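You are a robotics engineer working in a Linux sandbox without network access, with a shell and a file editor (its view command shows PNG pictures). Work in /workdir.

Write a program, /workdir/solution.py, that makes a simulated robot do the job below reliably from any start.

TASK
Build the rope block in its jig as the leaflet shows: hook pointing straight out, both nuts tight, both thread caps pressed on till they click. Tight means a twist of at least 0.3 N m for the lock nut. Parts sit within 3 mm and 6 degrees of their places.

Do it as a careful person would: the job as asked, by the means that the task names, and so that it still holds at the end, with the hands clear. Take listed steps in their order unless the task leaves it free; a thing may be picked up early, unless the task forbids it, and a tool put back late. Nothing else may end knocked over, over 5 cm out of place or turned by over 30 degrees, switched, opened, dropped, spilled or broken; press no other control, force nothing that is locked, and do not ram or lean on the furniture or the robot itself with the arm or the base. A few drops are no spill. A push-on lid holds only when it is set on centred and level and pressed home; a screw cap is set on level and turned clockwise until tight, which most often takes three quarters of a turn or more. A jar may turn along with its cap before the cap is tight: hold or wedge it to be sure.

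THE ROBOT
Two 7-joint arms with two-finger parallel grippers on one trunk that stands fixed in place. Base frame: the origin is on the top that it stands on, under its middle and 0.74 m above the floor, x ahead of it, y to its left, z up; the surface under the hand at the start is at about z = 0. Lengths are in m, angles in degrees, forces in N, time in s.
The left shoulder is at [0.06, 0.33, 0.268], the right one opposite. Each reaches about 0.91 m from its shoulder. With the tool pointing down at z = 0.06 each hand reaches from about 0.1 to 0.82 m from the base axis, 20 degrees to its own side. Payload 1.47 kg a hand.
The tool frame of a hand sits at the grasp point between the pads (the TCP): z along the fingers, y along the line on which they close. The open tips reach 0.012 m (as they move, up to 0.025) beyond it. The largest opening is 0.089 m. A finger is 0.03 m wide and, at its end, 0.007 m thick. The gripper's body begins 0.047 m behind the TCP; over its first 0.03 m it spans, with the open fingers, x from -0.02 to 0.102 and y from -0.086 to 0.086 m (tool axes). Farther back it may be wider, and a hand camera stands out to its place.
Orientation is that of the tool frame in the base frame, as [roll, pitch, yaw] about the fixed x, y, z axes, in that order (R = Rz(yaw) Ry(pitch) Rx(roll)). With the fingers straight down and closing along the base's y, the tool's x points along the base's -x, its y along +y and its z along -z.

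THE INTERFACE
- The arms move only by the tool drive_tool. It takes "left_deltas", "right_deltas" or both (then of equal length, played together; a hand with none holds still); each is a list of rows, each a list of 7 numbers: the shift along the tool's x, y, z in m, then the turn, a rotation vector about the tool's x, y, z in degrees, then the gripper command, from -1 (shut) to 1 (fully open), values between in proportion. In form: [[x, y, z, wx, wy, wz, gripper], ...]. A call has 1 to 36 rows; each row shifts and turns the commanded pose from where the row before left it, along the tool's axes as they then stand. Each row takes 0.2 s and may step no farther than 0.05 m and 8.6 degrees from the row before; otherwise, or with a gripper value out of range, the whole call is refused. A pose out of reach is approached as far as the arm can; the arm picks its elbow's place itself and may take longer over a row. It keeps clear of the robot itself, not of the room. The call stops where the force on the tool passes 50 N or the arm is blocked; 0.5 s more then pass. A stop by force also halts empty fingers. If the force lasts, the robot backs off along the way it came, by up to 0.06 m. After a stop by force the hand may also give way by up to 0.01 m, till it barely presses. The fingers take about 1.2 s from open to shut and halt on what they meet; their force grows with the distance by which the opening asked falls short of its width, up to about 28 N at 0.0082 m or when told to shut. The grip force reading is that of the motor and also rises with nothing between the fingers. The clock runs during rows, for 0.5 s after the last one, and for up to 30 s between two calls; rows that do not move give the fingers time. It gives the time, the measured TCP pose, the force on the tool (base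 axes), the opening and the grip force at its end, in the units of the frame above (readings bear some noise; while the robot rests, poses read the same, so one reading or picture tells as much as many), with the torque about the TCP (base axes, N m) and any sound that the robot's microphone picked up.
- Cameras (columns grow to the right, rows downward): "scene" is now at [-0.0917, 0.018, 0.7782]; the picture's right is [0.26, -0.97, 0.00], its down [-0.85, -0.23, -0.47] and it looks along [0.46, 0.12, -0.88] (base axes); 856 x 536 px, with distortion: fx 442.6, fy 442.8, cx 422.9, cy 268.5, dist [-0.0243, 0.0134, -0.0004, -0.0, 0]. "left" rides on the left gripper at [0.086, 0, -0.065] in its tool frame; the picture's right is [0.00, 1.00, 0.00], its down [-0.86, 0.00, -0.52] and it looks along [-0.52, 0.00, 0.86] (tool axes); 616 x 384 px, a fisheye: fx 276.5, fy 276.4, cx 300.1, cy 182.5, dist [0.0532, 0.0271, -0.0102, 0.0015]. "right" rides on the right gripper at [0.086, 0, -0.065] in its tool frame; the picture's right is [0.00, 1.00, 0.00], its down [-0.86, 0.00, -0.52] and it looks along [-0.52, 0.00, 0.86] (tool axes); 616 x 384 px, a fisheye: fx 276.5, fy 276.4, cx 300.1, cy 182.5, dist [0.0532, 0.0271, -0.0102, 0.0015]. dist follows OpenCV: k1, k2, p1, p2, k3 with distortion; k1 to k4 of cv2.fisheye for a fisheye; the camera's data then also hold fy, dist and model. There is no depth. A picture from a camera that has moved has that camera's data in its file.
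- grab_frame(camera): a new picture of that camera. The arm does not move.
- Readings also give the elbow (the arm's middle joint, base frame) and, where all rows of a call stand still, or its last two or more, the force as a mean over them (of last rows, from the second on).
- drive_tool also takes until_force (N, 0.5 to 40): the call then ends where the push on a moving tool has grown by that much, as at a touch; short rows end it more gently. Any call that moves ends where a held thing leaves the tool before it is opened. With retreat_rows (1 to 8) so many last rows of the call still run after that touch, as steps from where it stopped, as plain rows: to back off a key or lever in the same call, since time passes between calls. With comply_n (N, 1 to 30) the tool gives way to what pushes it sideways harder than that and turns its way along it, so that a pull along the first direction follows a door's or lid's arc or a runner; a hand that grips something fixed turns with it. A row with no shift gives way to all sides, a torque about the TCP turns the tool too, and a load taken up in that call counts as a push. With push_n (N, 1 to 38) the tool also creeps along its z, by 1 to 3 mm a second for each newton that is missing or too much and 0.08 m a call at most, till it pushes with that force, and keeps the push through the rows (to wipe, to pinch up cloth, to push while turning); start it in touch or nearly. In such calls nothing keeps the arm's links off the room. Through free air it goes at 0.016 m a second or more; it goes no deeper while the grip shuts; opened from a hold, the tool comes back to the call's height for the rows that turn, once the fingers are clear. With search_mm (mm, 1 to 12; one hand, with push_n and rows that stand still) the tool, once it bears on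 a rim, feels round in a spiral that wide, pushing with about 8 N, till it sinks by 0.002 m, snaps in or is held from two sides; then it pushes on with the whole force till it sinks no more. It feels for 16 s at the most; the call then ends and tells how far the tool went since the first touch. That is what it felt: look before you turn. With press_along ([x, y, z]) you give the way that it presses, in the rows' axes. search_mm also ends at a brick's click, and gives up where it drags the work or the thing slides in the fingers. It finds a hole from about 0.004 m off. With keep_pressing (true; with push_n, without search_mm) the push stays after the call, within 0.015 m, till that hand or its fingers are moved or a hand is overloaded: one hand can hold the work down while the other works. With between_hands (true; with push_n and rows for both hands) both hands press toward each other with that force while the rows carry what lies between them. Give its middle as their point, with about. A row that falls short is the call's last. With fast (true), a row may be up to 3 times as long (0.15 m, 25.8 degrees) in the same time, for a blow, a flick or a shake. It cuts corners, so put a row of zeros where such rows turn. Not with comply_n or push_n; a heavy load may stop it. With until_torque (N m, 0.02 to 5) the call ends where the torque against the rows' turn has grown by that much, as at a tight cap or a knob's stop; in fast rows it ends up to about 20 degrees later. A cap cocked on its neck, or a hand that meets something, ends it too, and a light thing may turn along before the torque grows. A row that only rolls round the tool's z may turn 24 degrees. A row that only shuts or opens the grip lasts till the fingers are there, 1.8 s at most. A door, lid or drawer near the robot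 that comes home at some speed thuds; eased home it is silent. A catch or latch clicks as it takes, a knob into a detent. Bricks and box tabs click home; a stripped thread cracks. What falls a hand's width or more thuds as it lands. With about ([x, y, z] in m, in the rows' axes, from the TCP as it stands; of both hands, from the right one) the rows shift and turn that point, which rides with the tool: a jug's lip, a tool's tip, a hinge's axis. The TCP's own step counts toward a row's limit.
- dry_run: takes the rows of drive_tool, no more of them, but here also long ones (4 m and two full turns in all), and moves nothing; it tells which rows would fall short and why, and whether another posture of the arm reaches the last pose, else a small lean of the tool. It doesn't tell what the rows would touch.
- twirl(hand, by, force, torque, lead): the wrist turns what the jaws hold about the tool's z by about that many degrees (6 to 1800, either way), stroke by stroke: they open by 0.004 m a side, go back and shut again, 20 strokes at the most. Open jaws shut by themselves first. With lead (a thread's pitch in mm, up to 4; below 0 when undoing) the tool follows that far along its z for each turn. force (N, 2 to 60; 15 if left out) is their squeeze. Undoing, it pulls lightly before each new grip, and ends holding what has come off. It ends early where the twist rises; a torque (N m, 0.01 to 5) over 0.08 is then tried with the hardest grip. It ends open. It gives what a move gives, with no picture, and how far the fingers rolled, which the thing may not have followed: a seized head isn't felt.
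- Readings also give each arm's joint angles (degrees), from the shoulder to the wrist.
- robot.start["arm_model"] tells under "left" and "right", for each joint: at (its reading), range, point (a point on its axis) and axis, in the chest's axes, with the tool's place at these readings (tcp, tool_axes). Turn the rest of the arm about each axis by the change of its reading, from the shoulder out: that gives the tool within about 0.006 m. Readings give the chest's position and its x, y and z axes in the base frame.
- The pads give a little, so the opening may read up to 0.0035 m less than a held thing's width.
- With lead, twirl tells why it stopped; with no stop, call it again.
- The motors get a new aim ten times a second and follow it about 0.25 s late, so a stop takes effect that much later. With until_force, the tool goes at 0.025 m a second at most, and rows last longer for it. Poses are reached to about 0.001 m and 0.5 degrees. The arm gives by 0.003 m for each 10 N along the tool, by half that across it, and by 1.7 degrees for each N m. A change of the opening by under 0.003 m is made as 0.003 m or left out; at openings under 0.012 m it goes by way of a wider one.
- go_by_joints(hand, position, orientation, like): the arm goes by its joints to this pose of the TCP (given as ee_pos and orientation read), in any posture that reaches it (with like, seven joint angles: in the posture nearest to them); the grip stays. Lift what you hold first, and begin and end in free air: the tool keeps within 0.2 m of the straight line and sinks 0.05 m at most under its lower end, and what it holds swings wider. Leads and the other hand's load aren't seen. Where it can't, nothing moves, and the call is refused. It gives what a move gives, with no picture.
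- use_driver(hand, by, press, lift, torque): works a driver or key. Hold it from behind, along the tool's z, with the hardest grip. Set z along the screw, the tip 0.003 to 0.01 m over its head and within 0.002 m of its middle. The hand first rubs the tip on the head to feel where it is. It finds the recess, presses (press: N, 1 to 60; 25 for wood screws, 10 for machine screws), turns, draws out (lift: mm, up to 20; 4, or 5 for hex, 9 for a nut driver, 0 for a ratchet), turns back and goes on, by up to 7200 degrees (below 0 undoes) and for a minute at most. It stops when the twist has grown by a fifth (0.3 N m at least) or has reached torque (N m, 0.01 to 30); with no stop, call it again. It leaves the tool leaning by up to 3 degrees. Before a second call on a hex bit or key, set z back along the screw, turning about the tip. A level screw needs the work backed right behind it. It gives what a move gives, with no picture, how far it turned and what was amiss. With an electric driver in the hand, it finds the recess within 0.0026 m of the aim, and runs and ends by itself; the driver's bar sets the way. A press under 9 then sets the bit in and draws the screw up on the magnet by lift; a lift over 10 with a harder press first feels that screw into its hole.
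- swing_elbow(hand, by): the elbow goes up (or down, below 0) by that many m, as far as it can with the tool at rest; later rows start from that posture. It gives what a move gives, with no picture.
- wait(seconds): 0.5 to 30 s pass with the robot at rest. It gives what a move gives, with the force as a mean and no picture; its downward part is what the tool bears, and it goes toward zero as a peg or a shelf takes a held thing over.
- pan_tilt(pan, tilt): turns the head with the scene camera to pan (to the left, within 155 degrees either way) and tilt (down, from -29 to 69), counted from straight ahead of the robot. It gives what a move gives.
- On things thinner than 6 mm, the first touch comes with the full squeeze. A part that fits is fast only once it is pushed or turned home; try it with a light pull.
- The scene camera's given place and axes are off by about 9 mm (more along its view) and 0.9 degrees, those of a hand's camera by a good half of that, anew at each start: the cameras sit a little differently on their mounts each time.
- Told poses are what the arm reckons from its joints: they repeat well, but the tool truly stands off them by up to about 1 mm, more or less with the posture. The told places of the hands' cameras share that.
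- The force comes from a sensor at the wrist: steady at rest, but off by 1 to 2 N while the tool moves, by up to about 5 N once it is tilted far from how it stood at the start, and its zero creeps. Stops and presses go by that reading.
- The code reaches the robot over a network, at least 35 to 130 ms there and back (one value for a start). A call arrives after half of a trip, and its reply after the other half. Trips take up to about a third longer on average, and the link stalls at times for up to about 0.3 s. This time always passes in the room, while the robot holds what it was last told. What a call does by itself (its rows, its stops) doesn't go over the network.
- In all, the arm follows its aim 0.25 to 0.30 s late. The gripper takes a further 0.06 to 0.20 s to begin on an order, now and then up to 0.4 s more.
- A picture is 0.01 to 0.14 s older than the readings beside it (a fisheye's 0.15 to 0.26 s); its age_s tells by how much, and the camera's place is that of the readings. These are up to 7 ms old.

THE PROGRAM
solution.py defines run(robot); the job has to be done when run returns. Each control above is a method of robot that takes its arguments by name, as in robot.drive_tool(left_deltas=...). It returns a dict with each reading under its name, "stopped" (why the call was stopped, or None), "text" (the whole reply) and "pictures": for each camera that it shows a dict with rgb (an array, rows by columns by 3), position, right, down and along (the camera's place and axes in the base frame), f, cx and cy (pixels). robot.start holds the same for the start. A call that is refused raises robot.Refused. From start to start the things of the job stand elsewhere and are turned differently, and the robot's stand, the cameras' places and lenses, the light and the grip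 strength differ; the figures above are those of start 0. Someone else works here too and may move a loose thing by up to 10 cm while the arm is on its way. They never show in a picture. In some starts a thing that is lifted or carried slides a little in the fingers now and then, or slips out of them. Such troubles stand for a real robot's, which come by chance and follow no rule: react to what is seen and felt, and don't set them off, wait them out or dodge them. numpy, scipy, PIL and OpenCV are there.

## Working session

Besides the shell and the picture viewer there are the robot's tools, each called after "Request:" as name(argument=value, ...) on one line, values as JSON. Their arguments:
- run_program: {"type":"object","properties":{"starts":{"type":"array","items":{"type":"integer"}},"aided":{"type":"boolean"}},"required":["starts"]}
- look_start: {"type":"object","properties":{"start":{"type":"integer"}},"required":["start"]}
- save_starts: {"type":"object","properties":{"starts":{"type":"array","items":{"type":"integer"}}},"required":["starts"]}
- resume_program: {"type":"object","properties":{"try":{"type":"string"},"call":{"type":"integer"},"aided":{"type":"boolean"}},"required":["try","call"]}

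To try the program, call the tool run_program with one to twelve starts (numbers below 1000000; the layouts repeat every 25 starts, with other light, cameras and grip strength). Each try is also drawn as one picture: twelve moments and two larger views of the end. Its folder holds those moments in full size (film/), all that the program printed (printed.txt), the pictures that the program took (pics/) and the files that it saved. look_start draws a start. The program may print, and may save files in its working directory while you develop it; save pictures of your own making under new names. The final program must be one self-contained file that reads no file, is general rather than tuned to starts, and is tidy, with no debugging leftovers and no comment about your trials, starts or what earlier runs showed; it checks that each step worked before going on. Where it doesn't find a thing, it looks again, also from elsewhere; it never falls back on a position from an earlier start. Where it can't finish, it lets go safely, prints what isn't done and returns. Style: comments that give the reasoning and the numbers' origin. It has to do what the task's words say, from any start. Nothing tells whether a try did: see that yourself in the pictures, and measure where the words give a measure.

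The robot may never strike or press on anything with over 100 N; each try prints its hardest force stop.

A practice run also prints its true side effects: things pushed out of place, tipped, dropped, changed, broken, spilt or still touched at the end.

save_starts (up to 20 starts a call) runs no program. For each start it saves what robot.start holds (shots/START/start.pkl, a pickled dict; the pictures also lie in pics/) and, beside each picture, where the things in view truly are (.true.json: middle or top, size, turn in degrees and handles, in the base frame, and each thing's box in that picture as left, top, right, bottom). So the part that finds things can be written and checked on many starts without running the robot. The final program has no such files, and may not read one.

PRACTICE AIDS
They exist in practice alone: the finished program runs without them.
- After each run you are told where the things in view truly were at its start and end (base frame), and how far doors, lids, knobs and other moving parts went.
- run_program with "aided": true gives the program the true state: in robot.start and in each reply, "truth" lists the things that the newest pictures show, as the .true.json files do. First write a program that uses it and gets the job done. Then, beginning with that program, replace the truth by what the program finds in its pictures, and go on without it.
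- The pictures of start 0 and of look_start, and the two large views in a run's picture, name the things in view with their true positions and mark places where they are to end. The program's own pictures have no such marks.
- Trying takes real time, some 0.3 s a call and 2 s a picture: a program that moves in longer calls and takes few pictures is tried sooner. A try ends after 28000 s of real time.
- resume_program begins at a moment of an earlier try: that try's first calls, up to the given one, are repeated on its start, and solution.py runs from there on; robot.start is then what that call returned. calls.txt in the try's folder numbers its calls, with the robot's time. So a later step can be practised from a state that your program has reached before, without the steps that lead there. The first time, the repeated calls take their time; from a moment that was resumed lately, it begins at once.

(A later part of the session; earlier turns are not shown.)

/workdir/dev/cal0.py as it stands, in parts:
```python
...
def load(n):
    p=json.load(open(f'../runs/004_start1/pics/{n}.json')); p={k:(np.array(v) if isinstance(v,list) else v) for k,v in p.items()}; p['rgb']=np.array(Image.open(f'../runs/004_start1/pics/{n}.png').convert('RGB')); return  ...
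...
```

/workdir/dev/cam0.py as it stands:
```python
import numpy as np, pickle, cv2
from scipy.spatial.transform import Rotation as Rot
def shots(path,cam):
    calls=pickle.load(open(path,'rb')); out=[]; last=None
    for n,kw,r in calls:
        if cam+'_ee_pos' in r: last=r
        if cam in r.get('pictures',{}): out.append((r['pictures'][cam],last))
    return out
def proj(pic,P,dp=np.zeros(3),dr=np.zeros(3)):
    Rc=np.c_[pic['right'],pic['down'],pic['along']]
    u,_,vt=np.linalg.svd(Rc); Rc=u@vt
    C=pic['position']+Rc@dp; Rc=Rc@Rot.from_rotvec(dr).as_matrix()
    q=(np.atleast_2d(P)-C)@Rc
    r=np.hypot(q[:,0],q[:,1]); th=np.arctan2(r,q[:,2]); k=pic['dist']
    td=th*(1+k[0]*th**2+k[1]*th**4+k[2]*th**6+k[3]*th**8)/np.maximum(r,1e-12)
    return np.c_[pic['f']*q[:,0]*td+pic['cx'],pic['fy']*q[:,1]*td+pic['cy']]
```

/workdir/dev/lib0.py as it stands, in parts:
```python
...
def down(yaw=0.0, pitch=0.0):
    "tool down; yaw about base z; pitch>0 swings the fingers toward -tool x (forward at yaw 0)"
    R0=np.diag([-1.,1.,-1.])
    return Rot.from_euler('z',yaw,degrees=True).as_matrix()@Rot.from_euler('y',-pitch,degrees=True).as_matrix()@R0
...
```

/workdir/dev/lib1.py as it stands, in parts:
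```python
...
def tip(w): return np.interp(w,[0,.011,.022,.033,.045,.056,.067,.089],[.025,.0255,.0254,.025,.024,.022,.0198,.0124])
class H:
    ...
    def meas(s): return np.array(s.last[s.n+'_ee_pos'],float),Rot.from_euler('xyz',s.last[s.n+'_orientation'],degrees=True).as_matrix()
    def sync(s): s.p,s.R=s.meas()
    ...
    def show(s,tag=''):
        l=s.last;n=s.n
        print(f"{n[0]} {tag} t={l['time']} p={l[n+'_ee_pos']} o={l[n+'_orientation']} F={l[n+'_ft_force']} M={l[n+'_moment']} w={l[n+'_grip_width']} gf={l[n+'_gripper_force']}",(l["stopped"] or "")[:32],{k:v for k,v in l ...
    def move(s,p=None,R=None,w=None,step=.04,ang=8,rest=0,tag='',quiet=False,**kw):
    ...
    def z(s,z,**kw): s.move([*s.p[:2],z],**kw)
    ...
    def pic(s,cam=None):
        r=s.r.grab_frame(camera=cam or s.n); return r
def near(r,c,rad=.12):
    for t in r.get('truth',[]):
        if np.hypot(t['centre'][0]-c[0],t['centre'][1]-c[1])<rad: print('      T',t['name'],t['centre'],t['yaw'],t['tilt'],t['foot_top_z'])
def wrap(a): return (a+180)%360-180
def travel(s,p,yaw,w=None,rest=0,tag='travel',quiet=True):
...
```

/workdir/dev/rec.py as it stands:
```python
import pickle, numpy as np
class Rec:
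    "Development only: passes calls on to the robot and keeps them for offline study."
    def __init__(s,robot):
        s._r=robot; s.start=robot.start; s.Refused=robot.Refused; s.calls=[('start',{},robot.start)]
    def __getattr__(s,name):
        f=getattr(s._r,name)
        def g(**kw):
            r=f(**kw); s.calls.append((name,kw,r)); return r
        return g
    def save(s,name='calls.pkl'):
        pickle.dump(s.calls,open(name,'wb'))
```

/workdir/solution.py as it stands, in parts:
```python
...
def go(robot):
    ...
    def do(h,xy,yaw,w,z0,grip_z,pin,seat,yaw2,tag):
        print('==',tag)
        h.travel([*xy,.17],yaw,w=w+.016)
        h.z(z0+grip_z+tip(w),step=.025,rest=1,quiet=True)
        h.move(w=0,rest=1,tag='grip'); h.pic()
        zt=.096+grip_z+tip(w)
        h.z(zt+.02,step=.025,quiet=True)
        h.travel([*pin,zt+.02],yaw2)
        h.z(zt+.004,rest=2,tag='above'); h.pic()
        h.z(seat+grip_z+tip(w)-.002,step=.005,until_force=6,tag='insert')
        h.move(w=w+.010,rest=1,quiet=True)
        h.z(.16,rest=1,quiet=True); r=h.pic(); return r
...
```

```bash
cd /workdir && python3 - <<'EOF'
s=open('solution.py').read()
s=s.replace("""        h.travel([*xy,.17],yaw,w=w+.016)
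""","""        h.travel([*xy,.17],yaw,w=w+.016)
        print('elbow',h.last[h.n+'_elbow'])
        if h.last[h.n+'_elbow'][2]<.5:
            h.last=robot.swing_elbow(hand=h.n,by=.15); h.show('swing'); print(h.last[h.n+'_elbow'],h.last[h.n+'_joint angles'])
        if tag in ('spacer','sheave','bush'):
            c=min((t['centre'][:2] for t in h.pic()['truth'] if tag in t['name']),key=lambda c:np.hypot(c[0]-xy[0],c[1]-xy[1]))
            if np.hypot(c[0]-xy[0],c[1]-xy[1])>.002: print('MOVED',c); h.travel([*c,.17],yaw)
""")
open('solution.py','w').write(s)
EOF
```

```text
(no output)
```

Request:
run_program(starts=[1], aided=true)

```text
start 1: the program ran to its end; ended at 202 s after 136 calls; force stops 0; side effects: none; picture: runs/008_start1/film.png
truly, at the start (base frame, m): rope sheave middle [0.286, 0.375, 0.008], turned 148.0 degrees; rope sheave middle [0.325, 0.227, 0.008], turned 17.0 degrees; rope sheave middle [0.235, 0.108, 0.008], turned 155.0 degrees; divider plate middle [0.25, -0.323, 0.016], turned -90.0 degrees; black spacer middle [0.401, -0.113, 0.008], turned -75.0 degrees; divider plate middle [0.34, -0.323, 0.016], turned -90.0 degrees; black spacer middle [0.463, 0.296, 0.008], turned -43.0 degrees; top cheek plate middle [0.43, -0.323, 0.017], turned -90.0 degrees; brass hook bush middle [0.378, 0.308, 0.008], turned -171.0 degrees; lifting hook middle [0.471, 0.017, 0.008], turned 93.0 degrees; lock nut middle [0.341, 0.301, 0.006], turned 4.0 degrees; thread cap middle [0.467, -0.107, 0.008], turned 108.0 degrees; lock nut middle [0.466, -0.237, 0.006], turned 136.0 degrees; thread cap middle [0.212, -0.106, 0.008], turned 99.0 degrees; block leaflet middle [0.627, -0.119, 0.133], turned -90.0 degrees; pinned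 cheek plate middle [0.3, -0.046, 0.051], turned -90.0 degrees
truly, at the end (base frame, m): rope sheave middle [0.317, 0.084, 0.008], turned -169.0 degrees; rope sheave middle [0.3, -0.03, 0.04], turned 11.0 degrees; rope sheave middle [0.299, -0.03, 0.02], turned 154.0 degrees; divider plate middle [0.3, -0.046, 0.03], turned -89.0 degrees; divider plate middle [0.3, -0.044, 0.087], turned -91.0 degrees; black spacer middle [0.299, -0.044, 0.099], turned -31.0 degrees; top cheek plate middle [0.327, 0.014, 0.015], turned -56.0 degrees; brass hook bush middle [0.3, -0.076, 0.04], turned -172.0 degrees; lifting hook middle [0.303, -0.104, 0.065], turned -86.0 degrees; lock nut middle [0.341, 0.301, 0.006], turned 4.0 degrees; thread cap middle [0.467, -0.107, 0.008], turned 108.0 degrees; lock nut middle [0.466, -0.237, 0.006], turned 136.0 degrees; thread cap middle [0.212, -0.106, 0.008], turned 99.0 degrees; pinned cheek plate middle [0.3, -0.046, 0.051], turned -89.0 degrees; block leaflet middle [0.627, -0.119, 0.133], turned -90.0 degrees; blue box spanner middle [0.33, -0.45, 0.054], turned 0.0 degrees
above t=180.9 p=[0.3008, -0.0288, 0.1279] o=[-179.7, -0.1, -90.1] F=[-2.5, 3.5, 8.5] M=[0.09, 0.08, -0.03] w=0.0548 gf=27.2  {}
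l insert t=182.1 p=[0.3009, -0.0286, 0.1276] o=[-179.7, -0.2, -90.1] F=[0.0, -0.6, -1.4] M=[0.1, 0.01, 0.01] w=0.0548 gf=26.9 stopped in row 2 (left hand): th {}
SHORT time: 187.9
left_ee_pos: [0.3278, 0.3294, 0.204]
left_orientation: [180.0, 0.4, -89.9]
left_ft_force: [0.2, -0.8, 0.5]
left_moment: [0.12, 0.03, 0.0]
left_grip_width: 0.0656
left_gripper_force: 0.1
left_joint angles: [14.3, -41.8, -12.3, 155.4, -9.4, 65.9, -81.0]
left_elbow: [-0.089, 0.3801, 0.521]
right_ee_pos: [0.33, -0.3297, 0.1995]
right_orientation: [179.9, -0.2, 90.3]
right_ft_force: [0.0, 0.2, -0.1]
right_moment: [-0.02, 0.0, 0.0]
right_grip_width: 0.068
right_gripper_force: 0.0
right_joint angles: [143.4, 47.2, -148.0, 154.7, 24.7, 69.6, -113.0]
right_elbow: [-0.0721, -0.197, 0.5]
left joints allow a turn about the tool's z of: [160.0, -330.0]
chest position: [-0.0002, 0.0001, 0.268]
chest axes: [[1.0, 0.0001, 0.0], [-0.0001, 1.0, 0.0], [0.0, 0.0, 1.0]]
head pan, tilt: [4.6, 61.2]
   J [14.3, -41.8, -12.3, 155.4, -9.4, 65.9, -81.0]
== top
   J [133.1, 22.1, -131.6, 141.6, 20.2, 55.3, -102.9]
elbow [0.0361, -0.246, 0.5532]
r grip t=192.9 p=[0.4305, -0.3058, 0.0356] o=[-180.0, -0.1, 90.3] F=[-1.8, 0.4, 5.6] M=[-0.09, 0.13, 0.01] w=0.058 gf=27.3  {}
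   J [154.0, 33.5, -105.8, 140.3, 39.5, 56.9, -69.2]
r above t=198.7 p=[0.2987, -0.0294, 0.1219] o=[-179.9, -0.1, 90.3] F=[-0.5, 1.8, 1.2] M=[-0.07, 0.0, -0.01] w=0.058 gf=27.5  {}
r insert t=199.8 p=[0.2994, -0.0284, 0.121] o=[-180.0, -0.2, 90.3] F=[0.4, 0.8, -0.6] M=[0.05, -0.02, 0.0] w=0.058 gf=26.4 stopped in row 3 (right hand): t {}
      T rope sheave [0.317, 0.084, 0.008] -169.0 180 [0.0, 0.016]
      T rope sheave [0.3, -0.03, 0.04] 11.0 0 [0.032, 0.048]
      T rope sheave [0.299, -0.03, 0.02] 154.0 0 [0.012, 0.028]
      T divider plate [0.3, -0.046, 0.03] -89.0 0 [0.028, 0.032]
      T black spacer [0.3, -0.076, 0.02] -67.0 0 [0.012, 0.028]
      T divider plate [0.3, -0.044, 0.087] -91.0 30 [0.063, 0.111]
      T black spacer [0.299, -0.044, 0.099] -31.0 30 [0.084, 0.113]
      T top cheek plate [0.327, 0.014, 0.015] -56.0 7 [0.005, 0.024]
      T brass hook bush [0.3, -0.076, 0.04] -172.0 0 [0.032, 0.048]
      T lifting hook [0.303, -0.104, 0.065] -86.0 38 [0.028, 0.103]
      T thread cap [0.212, -0.106, 0.008] 99.0 0 [0.0, 0.015]
      T pinned cheek plate [0.3, -0.046, 0.051] -89.0 0 [0.006, 0.096]
```

```bash
cd /workdir; d=$(ls -d runs/* | tail -1); echo $d; cat $d/printed.txt | cut -c1-170 | head -90
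```

```text
runs/008_start1
   J [41.8, -49.8, -36.2, 154.5, -28.3, 71.4, -63.9]
== spacer
   J [45.3, -8.2, -12.6, 135.8, -2.2, 52.4, -55.8]
elbow [0.0741, -0.3321, 0.5651]
r grip t=9.8 p=[0.401, -0.1132, 0.0312] o=[-179.9, 0.0, 90.1] F=[0.4, 0.0, 0.3] M=[0.02, 0.06, 0.0] w=0.0212 gf=28.3  {}
   J [52.2, -16.7, -5.5, 148.4, -2.1, 48.3, -41.8]
r above t=14.2 p=[0.3006, -0.0753, 0.1304] o=[-179.9, 0.0, 90.1] F=[0.1, -0.2, 0.3] M=[0.03, 0.01, 0.01] w=0.0212 gf=27.5  {}
r insert t=18.7 p=[0.301, -0.0752, 0.0496] o=[-179.9, 0.0, 90.1] F=[0.4, 0.3, 0.6] M=[-0.01, 0.06, 0.0] w=0.0212 gf=27.6 stopped in row 19 (right hand):  {}
== sheave
   J [59.5, 4.3, 9.0, 122.0, -0.8, 53.9, -21.1]
elbow [0.0898, -0.2618, 0.5559]
r grip t=27.9 p=[0.2352, 0.1071, 0.0239] o=[-179.9, 0.0, 90.1] F=[0.3, -0.3, 0.2] M=[0.06, 0.05, -0.01] w=0.056 gf=27.3  {}
   J [50.6, -9.1, 0.7, 142.4, 0.2, 46.8, -39.0]
r above t=32.6 p=[0.2998, -0.0304, 0.1241] o=[-179.9, 0.1, 90.1] F=[0.0, 0.0, -1.2] M=[0.0, 0.0, 0.01] w=0.056 gf=27.3  {}
r insert t=36.6 p=[0.3001, -0.03, 0.0497] o=[-179.9, 0.1, 90.1] F=[0.2, 0.3, -1.6] M=[-0.03, 0.02, 0.0] w=0.056 gf=27.1 stopped in row 17 (right hand):  {}
== divider
   J [25.1, -65.7, -17.3, 170.8, -16.4, 74.1, -67.8]
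elbow [-0.1568, -0.449, 0.434]
r swing t=43.4 p=[0.2487, -0.3075, 0.1691] o=[179.6, 0.0, 90.1] F=[0.3, -0.3, 0.1] M=[0.04, 0.05, 0.0] w=0.0736 gf=0.1  {'right hand out of reach, approached as far as th
[-0.1622, -0.426, 0.4411] [20.5, -64.3, -13.0, 170.8, -12.3, 72.9, -71.7]
r grip t=48.1 p=[0.2502, -0.3071, 0.0357] o=[-180.0, -0.1, 89.9] F=[-2.3, -0.5, 8.3] M=[0.11, 0.03, 0.02] w=0.058 gf=26.7  {}
   J [116.0, -19.3, -63.7, 141.9, -23.0, 49.2, -20.8]
r above t=54.0 p=[0.2997, -0.0302, 0.1205] o=[-180.0, -0.1, 89.9] F=[0.0, -0.2, -1.3] M=[0.04, 0.0, 0.01] w=0.058 gf=26.8  {}
r insert t=58.0 p=[0.3001, -0.03, 0.0495] o=[179.6, -0.2, 89.7] F=[-1.4, -1.4, 3.4] M=[0.16, 0.13, -0.1] w=0.058 gf=26.7 stopped in row 15 (right hand):  {}
   J [64.6, -66.8, -49.9, 151.7, -44.9, 86.3, -47.1]
== bush
   J [48.7, -34.9, -42.4, 150.7, -26.8, 59.2, -63.9]
elbow [-0.0031, 0.4548, 0.531]
l grip t=69.3 p=[0.3783, 0.3075, 0.0294] o=[-180.0, -0.2, -90.1] F=[-0.1, -0.4, 0.3] M=[0.06, -0.01, 0.01] w=0.0184 gf=28.2  {}
   J [80.6, 6.6, -21.6, 123.9, 3.4, 49.9, -33.2]
l above t=75.6 p=[0.2998, -0.0754, 0.1302] o=[179.9, -0.1, -90.1] F=[0.0, -0.3, -0.1] M=[0.05, 0.01, 0.01] w=0.0184 gf=28.0  {}
l insert t=79.4 p=[0.2995, -0.0764, 0.062] o=[179.9, -0.1, -90.1] F=[0.1, -0.4, 1.1] M=[0.05, 0.03, 0.01] w=0.0184 gf=27.9 stopped in row 14 (left hand): t {}
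== sheave
   J [57.6, -41.5, -34.8, 156.6, -25.4, 61.6, -47.4]
elbow [-0.001, 0.4829, 0.5159]
l grip t=88.9 p=[0.3257, 0.2273, 0.0244] o=[-179.8, 0.0, -90.0] F=[0.2, -0.9, 0.2] M=[0.16, 0.05, 0.01] w=0.0556 gf=27.6  {}
   J [83.5, -0.2, -27.3, 132.8, -0.2, 47.3, -33.6]
l above t=94.5 p=[0.3008, -0.0293, 0.1241] o=[-179.9, 0.0, -90.0] F=[-0.4, -0.5, -1.8] M=[0.08, -0.05, 0.01] w=0.0556 gf=27.9  {}
l insert t=96.6 p=[0.3009, -0.0293, 0.0984] o=[-179.9, 0.0, -90.0] F=[0.0, -0.6, -1.5] M=[0.07, 0.05, 0.0] w=0.0556 gf=27.3 stopped in row 7 (left hand): th {}
   J [46.2, -52.4, -39.2, 154.0, -31.5, 73.6, -60.6]
   J [154.8, -38.6, -105.9, 109.6, -41.7, 65.1, -27.8]
== hook
   J [153.8, -37.5, -103.7, 108.0, -39.9, 67.7, -28.9]
elbow [0.251, -0.3671, 0.4929]
r swing t=109.4 p=[0.4752, -0.0152, 0.1689] o=[-179.9, 0.3, 93.3] F=[0.1, 0.6, -0.1] M=[-0.09, 0.01, 0.02] w=0.0456 gf=0.1  {'right hand out of reach, approached as far a
[0.2049, -0.3201, 0.5279] [166.2, -22.5, -123.0, 109.7, -22.0, 59.8, -40.7]
r grip t=113.1 p=[0.4749, -0.0163, 0.0265] o=[-179.9, 0.3, 93.3] F=[0.7, 0.4, 0.0] M=[-0.02, 0.06, 0.02] w=0.03 gf=28.1  {}
   J [159.3, 37.2, -115.2, 145.9, 39.2, 59.1, 105.4]
r above t=121.3 p=[0.3005, -0.0771, 0.1278] o=[180.0, -0.5, -89.8] F=[0.3, -2.9, 0.9] M=[-0.09, -0.01, 0.01] w=0.03 gf=27.3  {}
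r insert t=123.2 p=[0.3001, -0.0747, 0.1073] o=[180.0, -0.3, -89.6] F=[0.1, 0.9, -1.2] M=[0.06, -0.04, 0.0] w=0.03 gf=28.1 stopped in row 7 (right hand): t {}
      T rope sheave [0.3, -0.029, 0.04] 11.0 0 [0.032, 0.048]
      T rope sheave [0.299, -0.03, 0.02] 154.0 0 [0.012, 0.028]
      T divider plate [0.3, -0.046, 0.03] -89.0 0 [0.028, 0.032]
      T black spacer [0.3, -0.076, 0.02] -67.0 0 [0.012, 0.028]
      T brass hook bush [0.3, -0.075, 0.04] -170.0 0 [0.032, 0.048]
      T lifting hook [0.303, -0.103, 0.065] -87.0 39 [0.027, 0.103]
      T thread cap [0.212, -0.106, 0.008] 99.0 0 [0.0, 0.015]
      T pinned cheek plate [0.3, -0.045, 0.051] -89.0 0 [0.006, 0.096]
== divider
   J [148.4, 41.8, -145.5, 156.9, 25.3, 62.1, -106.9]
elbow [-0.0631, -0.2191, 0.515]
r grip t=134.9 p=[0.3401, -0.3081, 0.0357] o=[180.0, -0.1, 89.7] F=[-0.7, -0.3, 5.7] M=[0.04, 0.1, 0.01] w=0.058 gf=27.5  {}
   J [155.0, 30.9, -106.4, 140.6, 37.0, 55.2, -67.0]
r above t=140.6 p=[0.3003, -0.0307, 0.1202] o=[180.0, 0.0, 89.7] F=[0.2, 0.4, -1.1] M=[0.0, 0.05, 0.0] w=0.058 gf=26.9  {}
r insert t=142.5 p=[0.3006, -0.0303, 0.0989] o=[-179.9, -0.1, 89.7] F=[0.2, -0.3, 0.3] M=[0.05, 0.07, -0.02] w=0.058 gf=27.1 stopped in row 6 (right hand): t {}
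   J [143.3, 47.2, -148.0, 154.7, 24.6, 69.6, -112.8]
== spacer
   J [69.8, -17.9, -62.2, 135.2, -19.4, 55.0, -69.8]
elbow [0.0799, 0.409, 0.5539]
l grip t=153.7 p=[0.4639, 0.2947, 0.0305] o=[-179.8, 0.0, -90.0] F=[-0.3, -0.8, 0.5] M=[0.11, -0.06, 0.01] w=0.022 gf=27.9  {}
   J [104.5, 8.8, -46.1, 123.8, 8.2, 50.4, -36.5]
l above t=159.9 p=[0.3003, -0.0785, 0.1396] o=[180.0, -0.4, -90.0] F=[-1.6, 2.4, 16.4] M=[0.13, 0.15, -0.01] w=0.022 gf=28.0  {}
l insert t=161.3 p=[0.3001, -0.0776, 0.1333] o=[180.0, -0.4, -90.1] F=[-0.4, 0.1, 2.0] M=[0.07, 0.0, 0.0] w=0.022 gf=28.1 stopped in row 4 (left hand): th {}
== sheave
   J [40.8, -69.9, -45.0, 162.3, -42.5, 82.7, -61.9]
elbow [-0.114, 0.5298, 0.4041]
l swing t=169.7 p=[0.2845, 0.3763, 0.1719] o=[-179.8, 0.5, -90.1] F=[0.0, -0.4, 0.2] M=[0.06, 0.02, 0.0] w=0.072 gf=0.0  {'left hand out of reach, approached as far as th
[-0.136, 0.3609, 0.49] [4.9, -51.5, -15.6, 165.2, -13.9, 65.6, -89.3]
l grip t=174.0 p=[0.2852, 0.3768, 0.0261] o=[-179.7, 0.5, -90.1] F=[-0.3, -0.7, 0.8] M=[0.07, -0.03, 0.0] w=0.0552 gf=27.8  {}
   J [38.0, -0.2, 18.4, 132.9, -0.3, 47.3, -33.4]
l above t=180.9 p=[0.3008, -0.0288, 0.1279] o=[-179.7, -0.1, -90.1] F=[-2.5, 3.5, 8.5] M=[0.09, 0.08, -0.03] w=0.0548 gf=27.2  {}
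l insert t=182.1 p=[0.3009, -0.0286, 0.1276] o=[-179.7, -0.2, -90.1] F=[0.0, -0.6, -1.4] M=[0.1, 0.01, 0.01] w=0.0548 gf=26.9 stopped in row 2 (left hand): th {}
SHORT time: 187.9
left_ee_pos: [0.3278, 0.3294, 0.204]
left_orientation: [180.0, 0.4, -89.9]
left_ft_force: [0.2, -0.8, 0.5]
left_moment: [0.12, 0.03, 0.0]
left_grip_width: 0.0656
left_gripper_force: 0.1
left_joint angles: [14.3, -41.8, -12.3, 155.4, -9.4, 65.9, -81.0]
```

```bash
cd /workdir/dev; cat > view.py <<'EOF'
import sys,pickle,glob
from PIL import Image,ImageDraw
def main(run,sel,cols=3,scale=1.0,out='/tmp/m_a.png'):
    d=glob.glob(f'/workdir/runs/{run}_*')[0]
    calls=pickle.load(open(d+'/calls.pkl','rb'))
    P=[(i,c,p) for i,(n,kw,r) in enumerate(calls) for c,p in r.get('pictures',{}).items() if i]
    if sel=='list': print([(i,c[0]) for i,c,p in P]); return
    a=[]
    for s in sel.split(','):
        lo,hi=(s.split('-')*2)[:2]; a+=[q for q in P if int(lo)<=q[0]<=int(hi)]
    w,h=int(616*scale),int(384*scale)
    W=Image.new('RGB',(w*cols,h*((len(a)+cols-1)//cols)))
    for k,(i,c,p) in enumerate(a):
        im=Image.fromarray(p['rgb']).resize((w,h),Image.LANCZOS); ImageDraw.Draw(im).text((5,5),f'{i} {c}',fill=(255,255,0)); W.paste(im,((k%cols)*w,(k//cols)*h))
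    W.save(out)
if __name__=='__main__':
    main(sys.argv[1],sys.argv[2],*( [int(sys.argv[3])] if len(sys.argv)>3 else []),*([float(sys.argv[4])] if len(sys.argv)>4 else []))
EOF
python3 view.py 008 list; python3 view.py 008 7,10,20,23,37,72-83 3 0.9
```

```text
[(3, 'r'), (6, 'r'), (10, 'r'), (14, 'r'), (16, 'r'), (19, 'r'), (23, 'r'), (27, 'r'), (32, 'r'), (36, 'r'), (40, 'r'), (43, 'l'), (46, 'l'), (50, 'l'), (54, 'l'), (56, 'l'), (59, 'l'), (63, 'l'), (67, 'l'), (70, 'r'), (75, 'r'), (79, 'r'), (83, 'r'), (87, 'r'), (91, 'r'), (95, 'r'), (98, 'l'), (101, 'l'), (105, 'l'), (109, 'l'), (112, 'l'), (115, 'l'), (119, 'l'), (123, 'l'), (128, 'r'), (132, 'r'), (136, 'r')]
```

View /tmp/m_a.png

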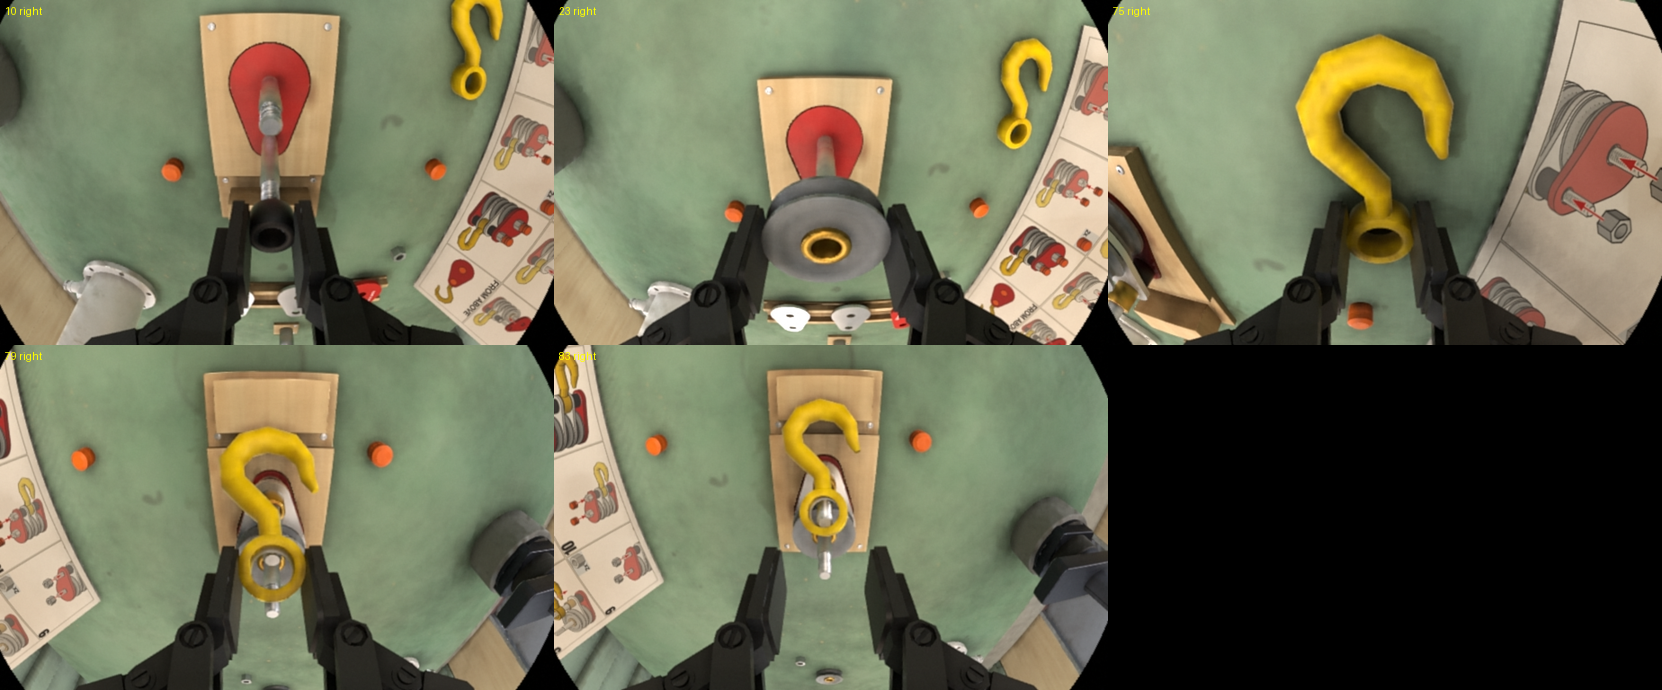

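```bash
cd /workdir && cat >> dev/lib1.py <<'EOF'
def home(s,p,yaw):
    sg=1 if s.n=='left' else -1
    a=math.degrees(math.atan2(p[1]-.33*sg,p[0]-.06)); tau=wrap(yaw-a-180)
    t0=s.last['time']
    s.last=s.r.go_by_joints(hand=s.n,position=list(p),orientation=[180.,0.,wrap(yaw+180.)],like=[-sg*a,-25,0,135,0,70,sg*tau])
    print('   home',s.n,round(s.last['time']-t0,1),s.last[s.n+'_joint angles'],s.last[s.n+'_ee_pos'],s.last[s.n+'_orientation'],s.last['stopped'])
    s.p=np.array(p,float); s.R=down(yaw)
H.home=home
def settle(s):
    p,R=s.meas()
    if np.linalg.norm(p-s.p)>.0008 or Rot.from_matrix(R.T@s.R).magnitude()>.005: print('   resync',np.round((p-s.p)*1e3,1)); s.sync()
H.settle=settle
EOF
cat > solution.py <<'EOF'
import sys; sys.path.insert(0,'/workdir/dev')
from lib1 import *
from rec import Rec
def run(robot):
    robot=Rec(robot)
    try: go(robot)
    finally: robot.save()
def go(robot):
    L,R=H(robot,'left'),H(robot,'right')
    A=np.array([.3001,-.0297]);B=np.array([.3001,-.0757])
    park={'left':[.38,.33,.25],'right':[.38,-.33,.25]}
    def do(h,xy,yaw,w,z0,grip_z,pin,seat,yaw2,tag,uv=(0,0)):
        print('==',tag)
        h.travel([*xy,.17],yaw,w=w+.016)
        if tag in ('spacer','sheave','bush'):
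            c=min((t['centre'][:2] for t in h.pic()['truth'] if tag in t['name']),key=lambda c:np.hypot(c[0]-xy[0],c[1]-xy[1]))
            if np.hypot(c[0]-xy[0],c[1]-xy[1])>.002: print('MOVED',c); h.travel([*c,.17],yaw); xy=c
        h.move([*xy,z0+grip_z+tip(w)],down(yaw),step=.025,rest=1,quiet=True)
        h.move(w=0,rest=1,tag='grip'); h.pic()
        zt=.096+grip_z+tip(w)
        h.z(zt+.02,step=.025,quiet=True)
        h.travel([*pin,zt+.02],yaw2,rest=2); h.settle()
        h.move([*pin,zt+.004],down(yaw2),rest=2,tag='above'); r=h.pic()
        if tag=='hook': near(r,pin,.1)
        zs=seat+grip_z+tip(w)
        h.z(zs-.002,step=.005,until_force=4,tag='insert')
        for k in range(2):
            if h.p[2]>max(zs,.05)+.003:
                h.move(push_n=8,search_mm=3,rest=1,tag='search'); print(h.last['text'].split('chest pos')[-1][100:])
        h.move(w=w+.010,rest=1,quiet=True)
        h.z(.16,rest=2,quiet=True); h.settle(); r=h.pic(); return r
    L.home(park['left'],90); R.home(park['right'],-90)
    do(R,[.401,-.113],-90,.022,0,.006,B,.012,-90,'spacer')
    do(R,[.235,.108],-90,.056,0,.002,A,.012,-90,'sheave')
    do(R,[.25,-.307],-90,.058,.014,0,A,.028,-90,'divider')
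    R.home(park['right'],-90)
    do(L,[.378,.308],90,.019,0,.004,B,.032,90,'bush')
    do(L,[.325,.227],90,.056,0,.002,A,.032,90,'sheave')
    L.home(park['left'],90)
    t=[t for t in R.pic('scene')['truth'] if 'lifting' in t['name']][0]; print(t)
    c,s=np.cos(np.radians(t['yaw'])),np.sin(np.radians(t['yaw']))
    g=np.array(t['centre'][:2])+np.array([[c,-s],[s,c]])@[.018,0]
    R.travel([*g,.13],t['yaw'],w=.089)
    for u,pt in ((-.0,-25),(.02,-25),(-.02,-25)):
        R.move([g[0],g[1]+u+.02,.07],down(t['yaw'],pt),rest=3,quiet=True); R.pic()
    R.move([*g,.13],down(t['yaw']),quiet=True)
    near(do(R,g,t['yaw'],.054,0,.002,B+[-.0027*-1,-.052],.032,-90,'hook'),A)
    do(R,[.34,-.307],-90,.058,.014,0,A,.048,-90,'divider')
    R.home(park['right'],-90)
    do(L,[.463,.296],90,.022,0,.004,B,.052,90,'spacer')
    do(L,[.286,.375],90,.056,0,.002,A,.052,90,'sheave')
    L.home(park['left'],90)
    near(do(R,[.43,-.307],-90,.058,.014,0,A,.068,-90,'top'),A)
EOF
```

```text
(no output)
```

Request:
run_program(starts=[1], aided=true)

```text
start 1: the program ran to its end; ended at 315 s after 150 calls; force stops 0; side effects: none; picture: runs/009_start1/film.png
truly, at the start (base frame, m): rope sheave middle [0.286, 0.375, 0.008], turned 148.0 degrees; rope sheave middle [0.325, 0.227, 0.008], turned 17.0 degrees; rope sheave middle [0.235, 0.108, 0.008], turned 155.0 degrees; divider plate middle [0.25, -0.323, 0.016], turned -90.0 degrees; black spacer middle [0.401, -0.113, 0.008], turned -75.0 degrees; divider plate middle [0.34, -0.323, 0.016], turned -90.0 degrees; black spacer middle [0.463, 0.296, 0.008], turned -43.0 degrees; top cheek plate middle [0.43, -0.323, 0.017], turned -90.0 degrees; brass hook bush middle [0.378, 0.308, 0.008],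 turned -171.0 degrees; lifting hook middle [0.471, 0.017, 0.008], turned 93.0 degrees; lock nut middle [0.341, 0.301, 0.006], turned 4.0 degrees; thread cap middle [0.467, -0.107, 0.008], turned 108.0 degrees; lock nut middle [0.466, -0.237, 0.006], turned 136.0 degrees; thread cap middle [0.212, -0.106, 0.008], turned 99.0 degrees; block leaflet middle [0.627, -0.119, 0.133], turned -90.0 degrees; pinned cheek plate middle [0.3, -0.046, 0.051], turned -90.0 degrees
truly, at the end (base frame, m): rope sheave middle [0.299, -0.029, 0.066], turned 142.0 degrees; rope sheave middle [0.299, -0.029, 0.04], turned 16.0 degrees; rope sheave middle [0.299, -0.029, 0.02], turned 154.0 degrees; divider plate middle [0.299, -0.046, 0.03], turned -91.0 degrees; divider plate middle [0.299, -0.045, 0.058], turned -91.0 degrees; black spacer middle [0.298, -0.075, 0.072], turned -46.0 degrees; top cheek plate middle [0.297, -0.046, 0.08], turned -91.0 degrees; lifting hook middle [0.295, -0.11, 0.047], turned -98.0 degrees; lock nut middle [0.342, 0.301, 0.006], turned 4.0 degrees; thread cap middle [0.467, -0.107, 0.008], turned 108.0 degrees; lock nut middle [0.466, -0.237, 0.006], turned 136.0 degrees; thread cap middle [0.212, -0.106, 0.008], turned 99.0 degrees; pinned cheek plate middle [0.299, -0.045, 0.051], turned -91.0 degrees; block leaflet middle [0.627, -0.119, 0.133], turned -90.0 degrees; blue box spanner middle [0.33, -0.45, 0.054], turned 0.0 degrees
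t=274.3 p=[0.2982, -0.029, 0.0826] o=[-179.0, -0.7, -91.1] F=[0.5, -1.0, -2.3] M=[0.09, -0.01, 0.01] w=0.0548 gf=27.8 stopped in row 2 (left hand): it {'the left tool went since the first touch': [-0.0026, -0.0004, 0.0006]}
 pan, tilt: [4.6, 61.2]
stopped in row 2 (left hand): it sank and bears again, or is held from two sides; the commanded pose is now the measured one
   home left 2.0 [1.8, -30.4, -1.6, 141.4, -0.9, 69.1, -89.1] [0.3801, 0.3306, 0.2498] [179.9, 0.1, -90.0] None
== top
   J [3.6, -14.9, 0.0, 142.7, 0.1, 52.2, -86.6]
r grip t=285.6 p=[0.4303, -0.307, 0.036] o=[179.9, -0.1, 90.1] F=[-0.1, 0.1, 1.8] M=[-0.05, 0.07, 0.01] w=0.058 gf=27.0  {}
   J [24.5, -9.7, 26.7, 142.5, 6.0, 46.1, -43.4]
r above t=291.6 p=[0.2998, -0.029, 0.1212] o=[179.9, -0.1, 90.1] F=[0.0, 0.0, -1.3] M=[0.02, -0.01, 0.0] w=0.058 gf=27.5  {}
r insert t=293.7 p=[0.3002, -0.0293, 0.0972] o=[179.9, -0.1, 90.1] F=[0.2, 0.1, -0.6] M=[-0.03, 0.04, -0.01] w=0.058 gf=26.9 stopped in row 7 (right hand): t {}
r search t=302.9 p=[0.3, -0.033, 0.0967] o=[179.0, -1.0, 89.8] F=[-0.7, 1.4, -0.2] M=[-0.12, 0.0, -0.02] w=0.058 gf=27.7 stopped in row 2 (right hand): i {'the right tool went since the first touch': [-0.0007, -0.0042, -0.0002]}
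]]
head pan, tilt: [4.6, 61.2]
stopped in row 2 (right hand): it sank and bears again, or is held from two sides; the commanded pose is now the measured one
r search t=311.6 p=[0.2976, -0.0303, 0.0962] o=[178.6, -1.3, 87.7] F=[0.3, 0.9, 0.1] M=[-0.11, 0.03, 0.02] w=0.058 gf=27.3 stopped in row 2 (right hand): i {'the right tool went since the first touch': [-0.003, 0.0023, -0.0004]}
 pan, tilt: [4.6, 61.2]
stopped in row 2 (right hand): it sank and bears again, or is held from two sides; the commanded pose is now the measured one
      T rope sheave [0.299, -0.029, 0.066] 142.0 5 [0.055, 0.077]
      T rope sheave [0.299, -0.029, 0.04] 16.0 0 [0.032, 0.048]
      T rope sheave [0.299, -0.029, 0.02] 154.0 0 [0.012, 0.028]
      T divider plate [0.299, -0.046, 0.03] -91.0 0 [0.028, 0.032]
      T divider plate [0.299, -0.045, 0.058] -91.0 9 [0.048, 0.067]
      T black spacer [0.298, -0.075, 0.072] -46.0 8 [0.062, 0.082]
      T top cheek plate [0.297, -0.046, 0.08] -91.0 7 [0.07, 0.089]
      T brass hook bush [0.298, -0.076, 0.04] -174.0 0 [0.032, 0.048]
      T lifting hook [0.295, -0.11, 0.047] -98.0 4 [0.036, 0.059]
      T thread cap [0.212, -0.106, 0.008] 99.0 0 [0.0, 0.015]
      T pinned cheek plate [0.299, -0.045, 0.051] -91.0 0 [0.006, 0.096]
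```

```bash
cd /workdir; d=$(ls -d runs/* | tail -1); echo $d; cat $d/printed.txt | cut -c1-330 | head -64
```

```text
runs/009_start1
   home left 2.4 [1.8, -30.4, -1.4, 141.4, -0.9, 69.1, -89.0] [0.38, 0.3302, 0.2497] [179.9, 0.2, -89.9] None
   home right 4.4 [1.5, -30.9, -1.2, 141.9, -0.8, 68.7, -89.2] [0.3793, -0.3303, 0.2495] [179.8, 0.1, 89.9] None
== spacer
   J [13.5, -8.8, 18.6, 136.1, 3.3, 52.2, -60.1]
r grip t=11.4 p=[0.4009, -0.1135, 0.0313] o=[179.8, 0.1, 90.0] F=[0.5, -0.2, 0.0] M=[0.03, 0.09, 0.01] w=0.0212 gf=27.8  {}
   J [21.1, -18.2, 25.3, 148.0, 10.2, 49.1, -51.5]
r above t=17.0 p=[0.3005, -0.0755, 0.1312] o=[-179.9, 0.1, 90.0] F=[-0.4, -0.1, 0.3] M=[0.02, -0.06, 0.0] w=0.0212 gf=27.8  {}
r insert t=21.5 p=[0.3007, -0.0748, 0.0498] o=[-179.9, 0.1, 90.0] F=[0.6, -0.4, 0.8] M=[0.05, 0.1, -0.01] w=0.0212 gf=27.9 stopped in row 19 (right hand):  {}
   resync [-0.8 -0.9  0.1]
== sheave
   J [29.0, 5.5, 40.1, 121.9, -4.3, 54.1, -18.5]
r grip t=30.2 p=[0.2353, 0.1081, 0.0241] o=[180.0, -0.1, 90.0] F=[0.6, -0.4, 0.2] M=[0.05, 0.09, 0.01] w=0.056 gf=27.7  {}
   J [20.1, -10.4, 31.0, 142.3, 7.4, 46.8, -44.4]
r above t=35.2 p=[0.3003, -0.0294, 0.124] o=[180.0, -0.1, 90.0] F=[0.0, -0.7, -1.8] M=[0.11, 0.0, 0.01] w=0.056 gf=27.4  {}
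r insert t=39.2 p=[0.3003, -0.0297, 0.0498] o=[180.0, 0.0, 90.0] F=[0.0, -0.5, -1.6] M=[0.09, 0.01, 0.01] w=0.056 gf=27.3 stopped in row 17 (right hand):  {}
== divider
   J [7.1, -62.4, -0.4, 170.7, -0.2, 71.5, -83.0]
r grip t=50.1 p=[0.2506, -0.3066, 0.0357] o=[180.0, -0.1, 89.9] F=[1.5, 0.5, 3.0] M=[0.01, 0.12, 0.0] w=0.058 gf=26.8  {}
   J [120.6, -22.8, -67.8, 141.3, -27.4, 51.0, -17.5]
r above t=56.4 p=[0.3001, -0.0296, 0.1216] o=[180.0, -0.1, 90.0] F=[0.3, -0.4, -1.4] M=[0.08, 0.05, 0.0] w=0.058 gf=27.0  {}
r insert t=60.3 p=[0.3005, -0.0292, 0.0496] o=[180.0, -0.1, 90.0] F=[0.6, 0.1, 0.5] M=[0.04, 0.06, 0.01] w=0.058 gf=27.3 stopped in row 15 (right hand):  {}
   resync [-0.8 -0.7 -0.1]
   home right 3.1 [1.4, -30.6, -1.3, 141.6, -0.5, 68.8, -89.6] [0.3803, -0.3302, 0.25] [179.9, -0.3, 90.0] None
== bush
   J [3.7, -25.9, 0.4, 151.8, -0.1, 54.0, -85.8]
l grip t=72.1 p=[0.3774, 0.3083, 0.0292] o=[-179.9, 0.3, -89.9] F=[0.1, -0.9, -0.2] M=[0.12, 0.03, 0.0] w=0.0184 gf=28.6  {}
   J [29.9, 7.3, 30.2, 123.9, -5.0, 50.2, -26.8]
   resync [-0.5  0.3 -1.3]
l above t=78.8 p=[0.2998, -0.0758, 0.1296] o=[180.0, -0.1, -90.4] F=[0.0, -0.3, -0.1] M=[0.05, 0.01, 0.01] w=0.0184 gf=27.6  {}
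l insert t=82.7 p=[0.3006, -0.0757, 0.0613] o=[-180.0, -0.1, -90.3] F=[0.0, -0.1, 0.8] M=[0.02, 0.01, 0.01] w=0.0184 gf=27.9 stopped in row 14 (left hand): t {}
== sheave
   J [15.4, -34.7, 5.9, 157.7, 4.2, 56.7, -71.9]
l grip t=92.4 p=[0.3232, 0.2264, 0.0242] o=[180.0, 0.0, -89.8] F=[0.2, 0.0, 0.6] M=[-0.03, 0.02, 0.02] w=0.0556 gf=27.8  {}
   J [28.3, -0.2, 28.0, 132.7, 0.2, 47.5, -33.6]
l above t=98.2 p=[0.299, -0.0303, 0.1239] o=[180.0, 0.0, -89.8] F=[-0.2, -0.2, -1.7] M=[0.03, -0.02, 0.01] w=0.0556 gf=27.2  {}
l insert t=102.2 p=[0.2996, -0.0299, 0.0564] o=[180.0, 0.0, -89.7] F=[0.3, -0.9, -1.7] M=[0.09, -0.02, 0.01] w=0.0556 gf=27.6 stopped in row 15 (left hand): t {}
   home left 1.9 [5.2, -30.8, -4.5, 141.6, -2.6, 69.1, -87.6] [0.3791, 0.3307, 0.2502] [180.0, 0.1, -89.9] None
{'name': 'lifting hook', 'centre': [0.471, 0.017, 0.008], 'size': [0.098, 0.054, 0.015], 'yaw': 93.0, 'tilt': 0, 'foot_top_z': [0.0, 0.015]}
   J [21.5, 22.2, 22.6, 106.3, -10.7, 53.1, 136.1]
== hook
   J [20.7, 19.4, 23.6, 103.5, -9.0, 58.7, 134.7]
r grip t=124.5 p=[0.4713, 0.0357, 0.026] o=[-179.9, 0.1, -86.9] F=[-0.6, -0.5, 0.1] M=[0.05, 0.0, 0.0] w=0.0528 gf=27.0  {}
   J [18.9, -24.6, 21.0, 154.8, 11.8, 48.7, -59.7]
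   resync [0.9 0.4 0.3]
r above t=133.1 p=[0.3032, -0.128, 0.1244] o=[179.8, 0.1, 89.7] F=[0.3, 0.4, -1.9] M=[-0.06, 0.05, 0.01] w=0.0528 gf=27.5  {}
      T rope sheave [0.3, -0.029, 0.04] 17.0 0 [0.032, 0.048]
      T rope sheave [0.3, -0.029, 0.02] 155.0 0 [0.012, 0.028]
      T divider plate [0.3, -0.046, 0.03] -90.0 0 [0.028, 0.032]
      T brass hook bush [0.301, -0.076, 0.04] -170.0 0 [0.032, 0.048]
      T lifting hook [0.304, -0.11, 0.106] -92.0 0 [0.099, 0.114]
      T thread cap [0.212, -0.106, 0.008] 99.0 0 [0.0, 0.015]
      T pinned cheek plate [0.3, -0.045, 0.051] -90.0 0 [0.006, 0.096]
r insert t=136.4 p=[0.3033, -0.128, 0.0731] o=[179.8, 0.2, 89.7] F=[0.2, 0.2, -1.9] M=[-0.04, 0.11, 0.03] w=0.0528 gf=27.1 stopped in row 13 (right hand):  {}
r search t=152.6 p=[0.2964, -0.1268, 0.0592] o=[179.8, 0.4, 90.0] F=[0.1, 0.9, -1.8] M=[-0.07, -0.03, -0.02] w=0.0528 gf=26.4 stopped in row 2 (right hand): i {'the right tool went since the first touch': [-0.007, 0.0005, -0.0051]}
]]
head pan, tilt: [4.6, 61.2]
stopped in row 2 (right hand): it sank and bears again, or is held from two sides; the commanded pose is now the measured one
      T rope sheave [0.298, -0.029, 0.04] 16.0 0 [0.032, 0.048]
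      T rope sheave [0.299, -0.029, 0.02] 155.0 0 [0.012, 0.028]
      T divider plate [0.299, -0.045, 0.03] -90.0 0 [0.028, 0.032]
      T brass hook bush [0.299, -0.076, 0.04] -171.0 0 [0.032, 0.048]
      T lifting hook [0.298, -0.11, 0.046] -94.0 9 [0.031, 0.062]
      T thread cap [0.212, -0.106, 0.008] 99.0 0 [0.0, 0.015]
      T pinned cheek plate [0.299, -0.045, 0.051] -90.0 0 [0.006, 0.096]
```

```bash
cd /workdir/dev; python3 view.py 009 list; cat > t1.py <<'EOF'
from cam0 import *
from PIL import Image
calls=pickle.load(open('../runs/009_start1/calls.pkl','rb'))
x=np.load('/tmp/cal1.npy')
ids=[i for i,(n,k,r) in enumerate(calls) if 'right' in r.get('pictures',{}) and 68<i<90]
print(ids)
def ortho(pic,c,yaw,z,half,res):
    g=np.mgrid[half[1]:-half[1]:-res,-half[0]:half[0]:res]; a=np.radians(yaw)
    u,v=g[1].ravel(),g[0].ravel()
    P=np.c_[c[0]+u*np.cos(a)-v*np.sin(a),c[1]+u*np.sin(a)+v*np.cos(a),np.full(u.size,z)]
    uv=proj(pic,P,x[:3],x[3:6]).reshape(g[0].shape+(2,)).astype(np.float32)
    im=cv2.remap(pic['rgb'],uv[...,0],uv[...,1],cv2.INTER_CUBIC)
    for v in np.arange(-.2,.2,.01):
        i=int(round((half[1]-v)/res)); j=int(round((half[0]+v)/res)); col=(255,0,255) if abs(v)<1e-6 else (0,0,255)
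        if 0<=i<im.shape[0]: im[i,::4]=col
        if 0<=j<im.shape[1]: im[::4,j]=col
    return im
ims=[ortho(calls[i][2]['pictures']['right'],[.471,.017],93,z,(.06,.04),.000143) for i,z in ((ids[0],.0075),(ids[1],.0075),(ids[2],.015),(ids[3],.015))]
Image.fromarray(np.vstack([np.hstack(ims[:2]),np.hstack(ims[2:])])).save('/tmp/m_a.png')
for i in ids[:4]: print(calls[i][2]['pictures']['right']['position'])
EOF
python3 t1.py
```

```text
[(4, 'r'), (7, 'r'), (11, 'r'), (15, 'r'), (17, 'r'), (20, 'r'), (24, 'r'), (28, 'r'), (32, 'r'), (36, 'r'), (40, 'r'), (43, 'l'), (46, 'l'), (50, 'l'), (54, 'l'), (56, 'l'), (59, 'l'), (63, 'l'), (67, 'l'), (69, 's'), (72, 'r'), (74, 'r'), (76, 'r'), (81, 'r'), (85, 'r'), (90, 'r'), (94, 'r'), (98, 'r'), (104, 'r'), (107, 'l'), (110, 'l'), (114, 'l'), (120, 'l'), (122, 'l'), (125, 'l'), (129, 'l'), (135, 'l'), (140, 'r'), (144, 'r'), (150, 'r')]
[72, 74, 76, 81, 85]
[0.4734 0.0045 0.1675]
[0.4734 0.0239 0.1673]
[ 0.4738 -0.0158  0.1672]
[ 0.4757 -0.0506  0.0908]
```

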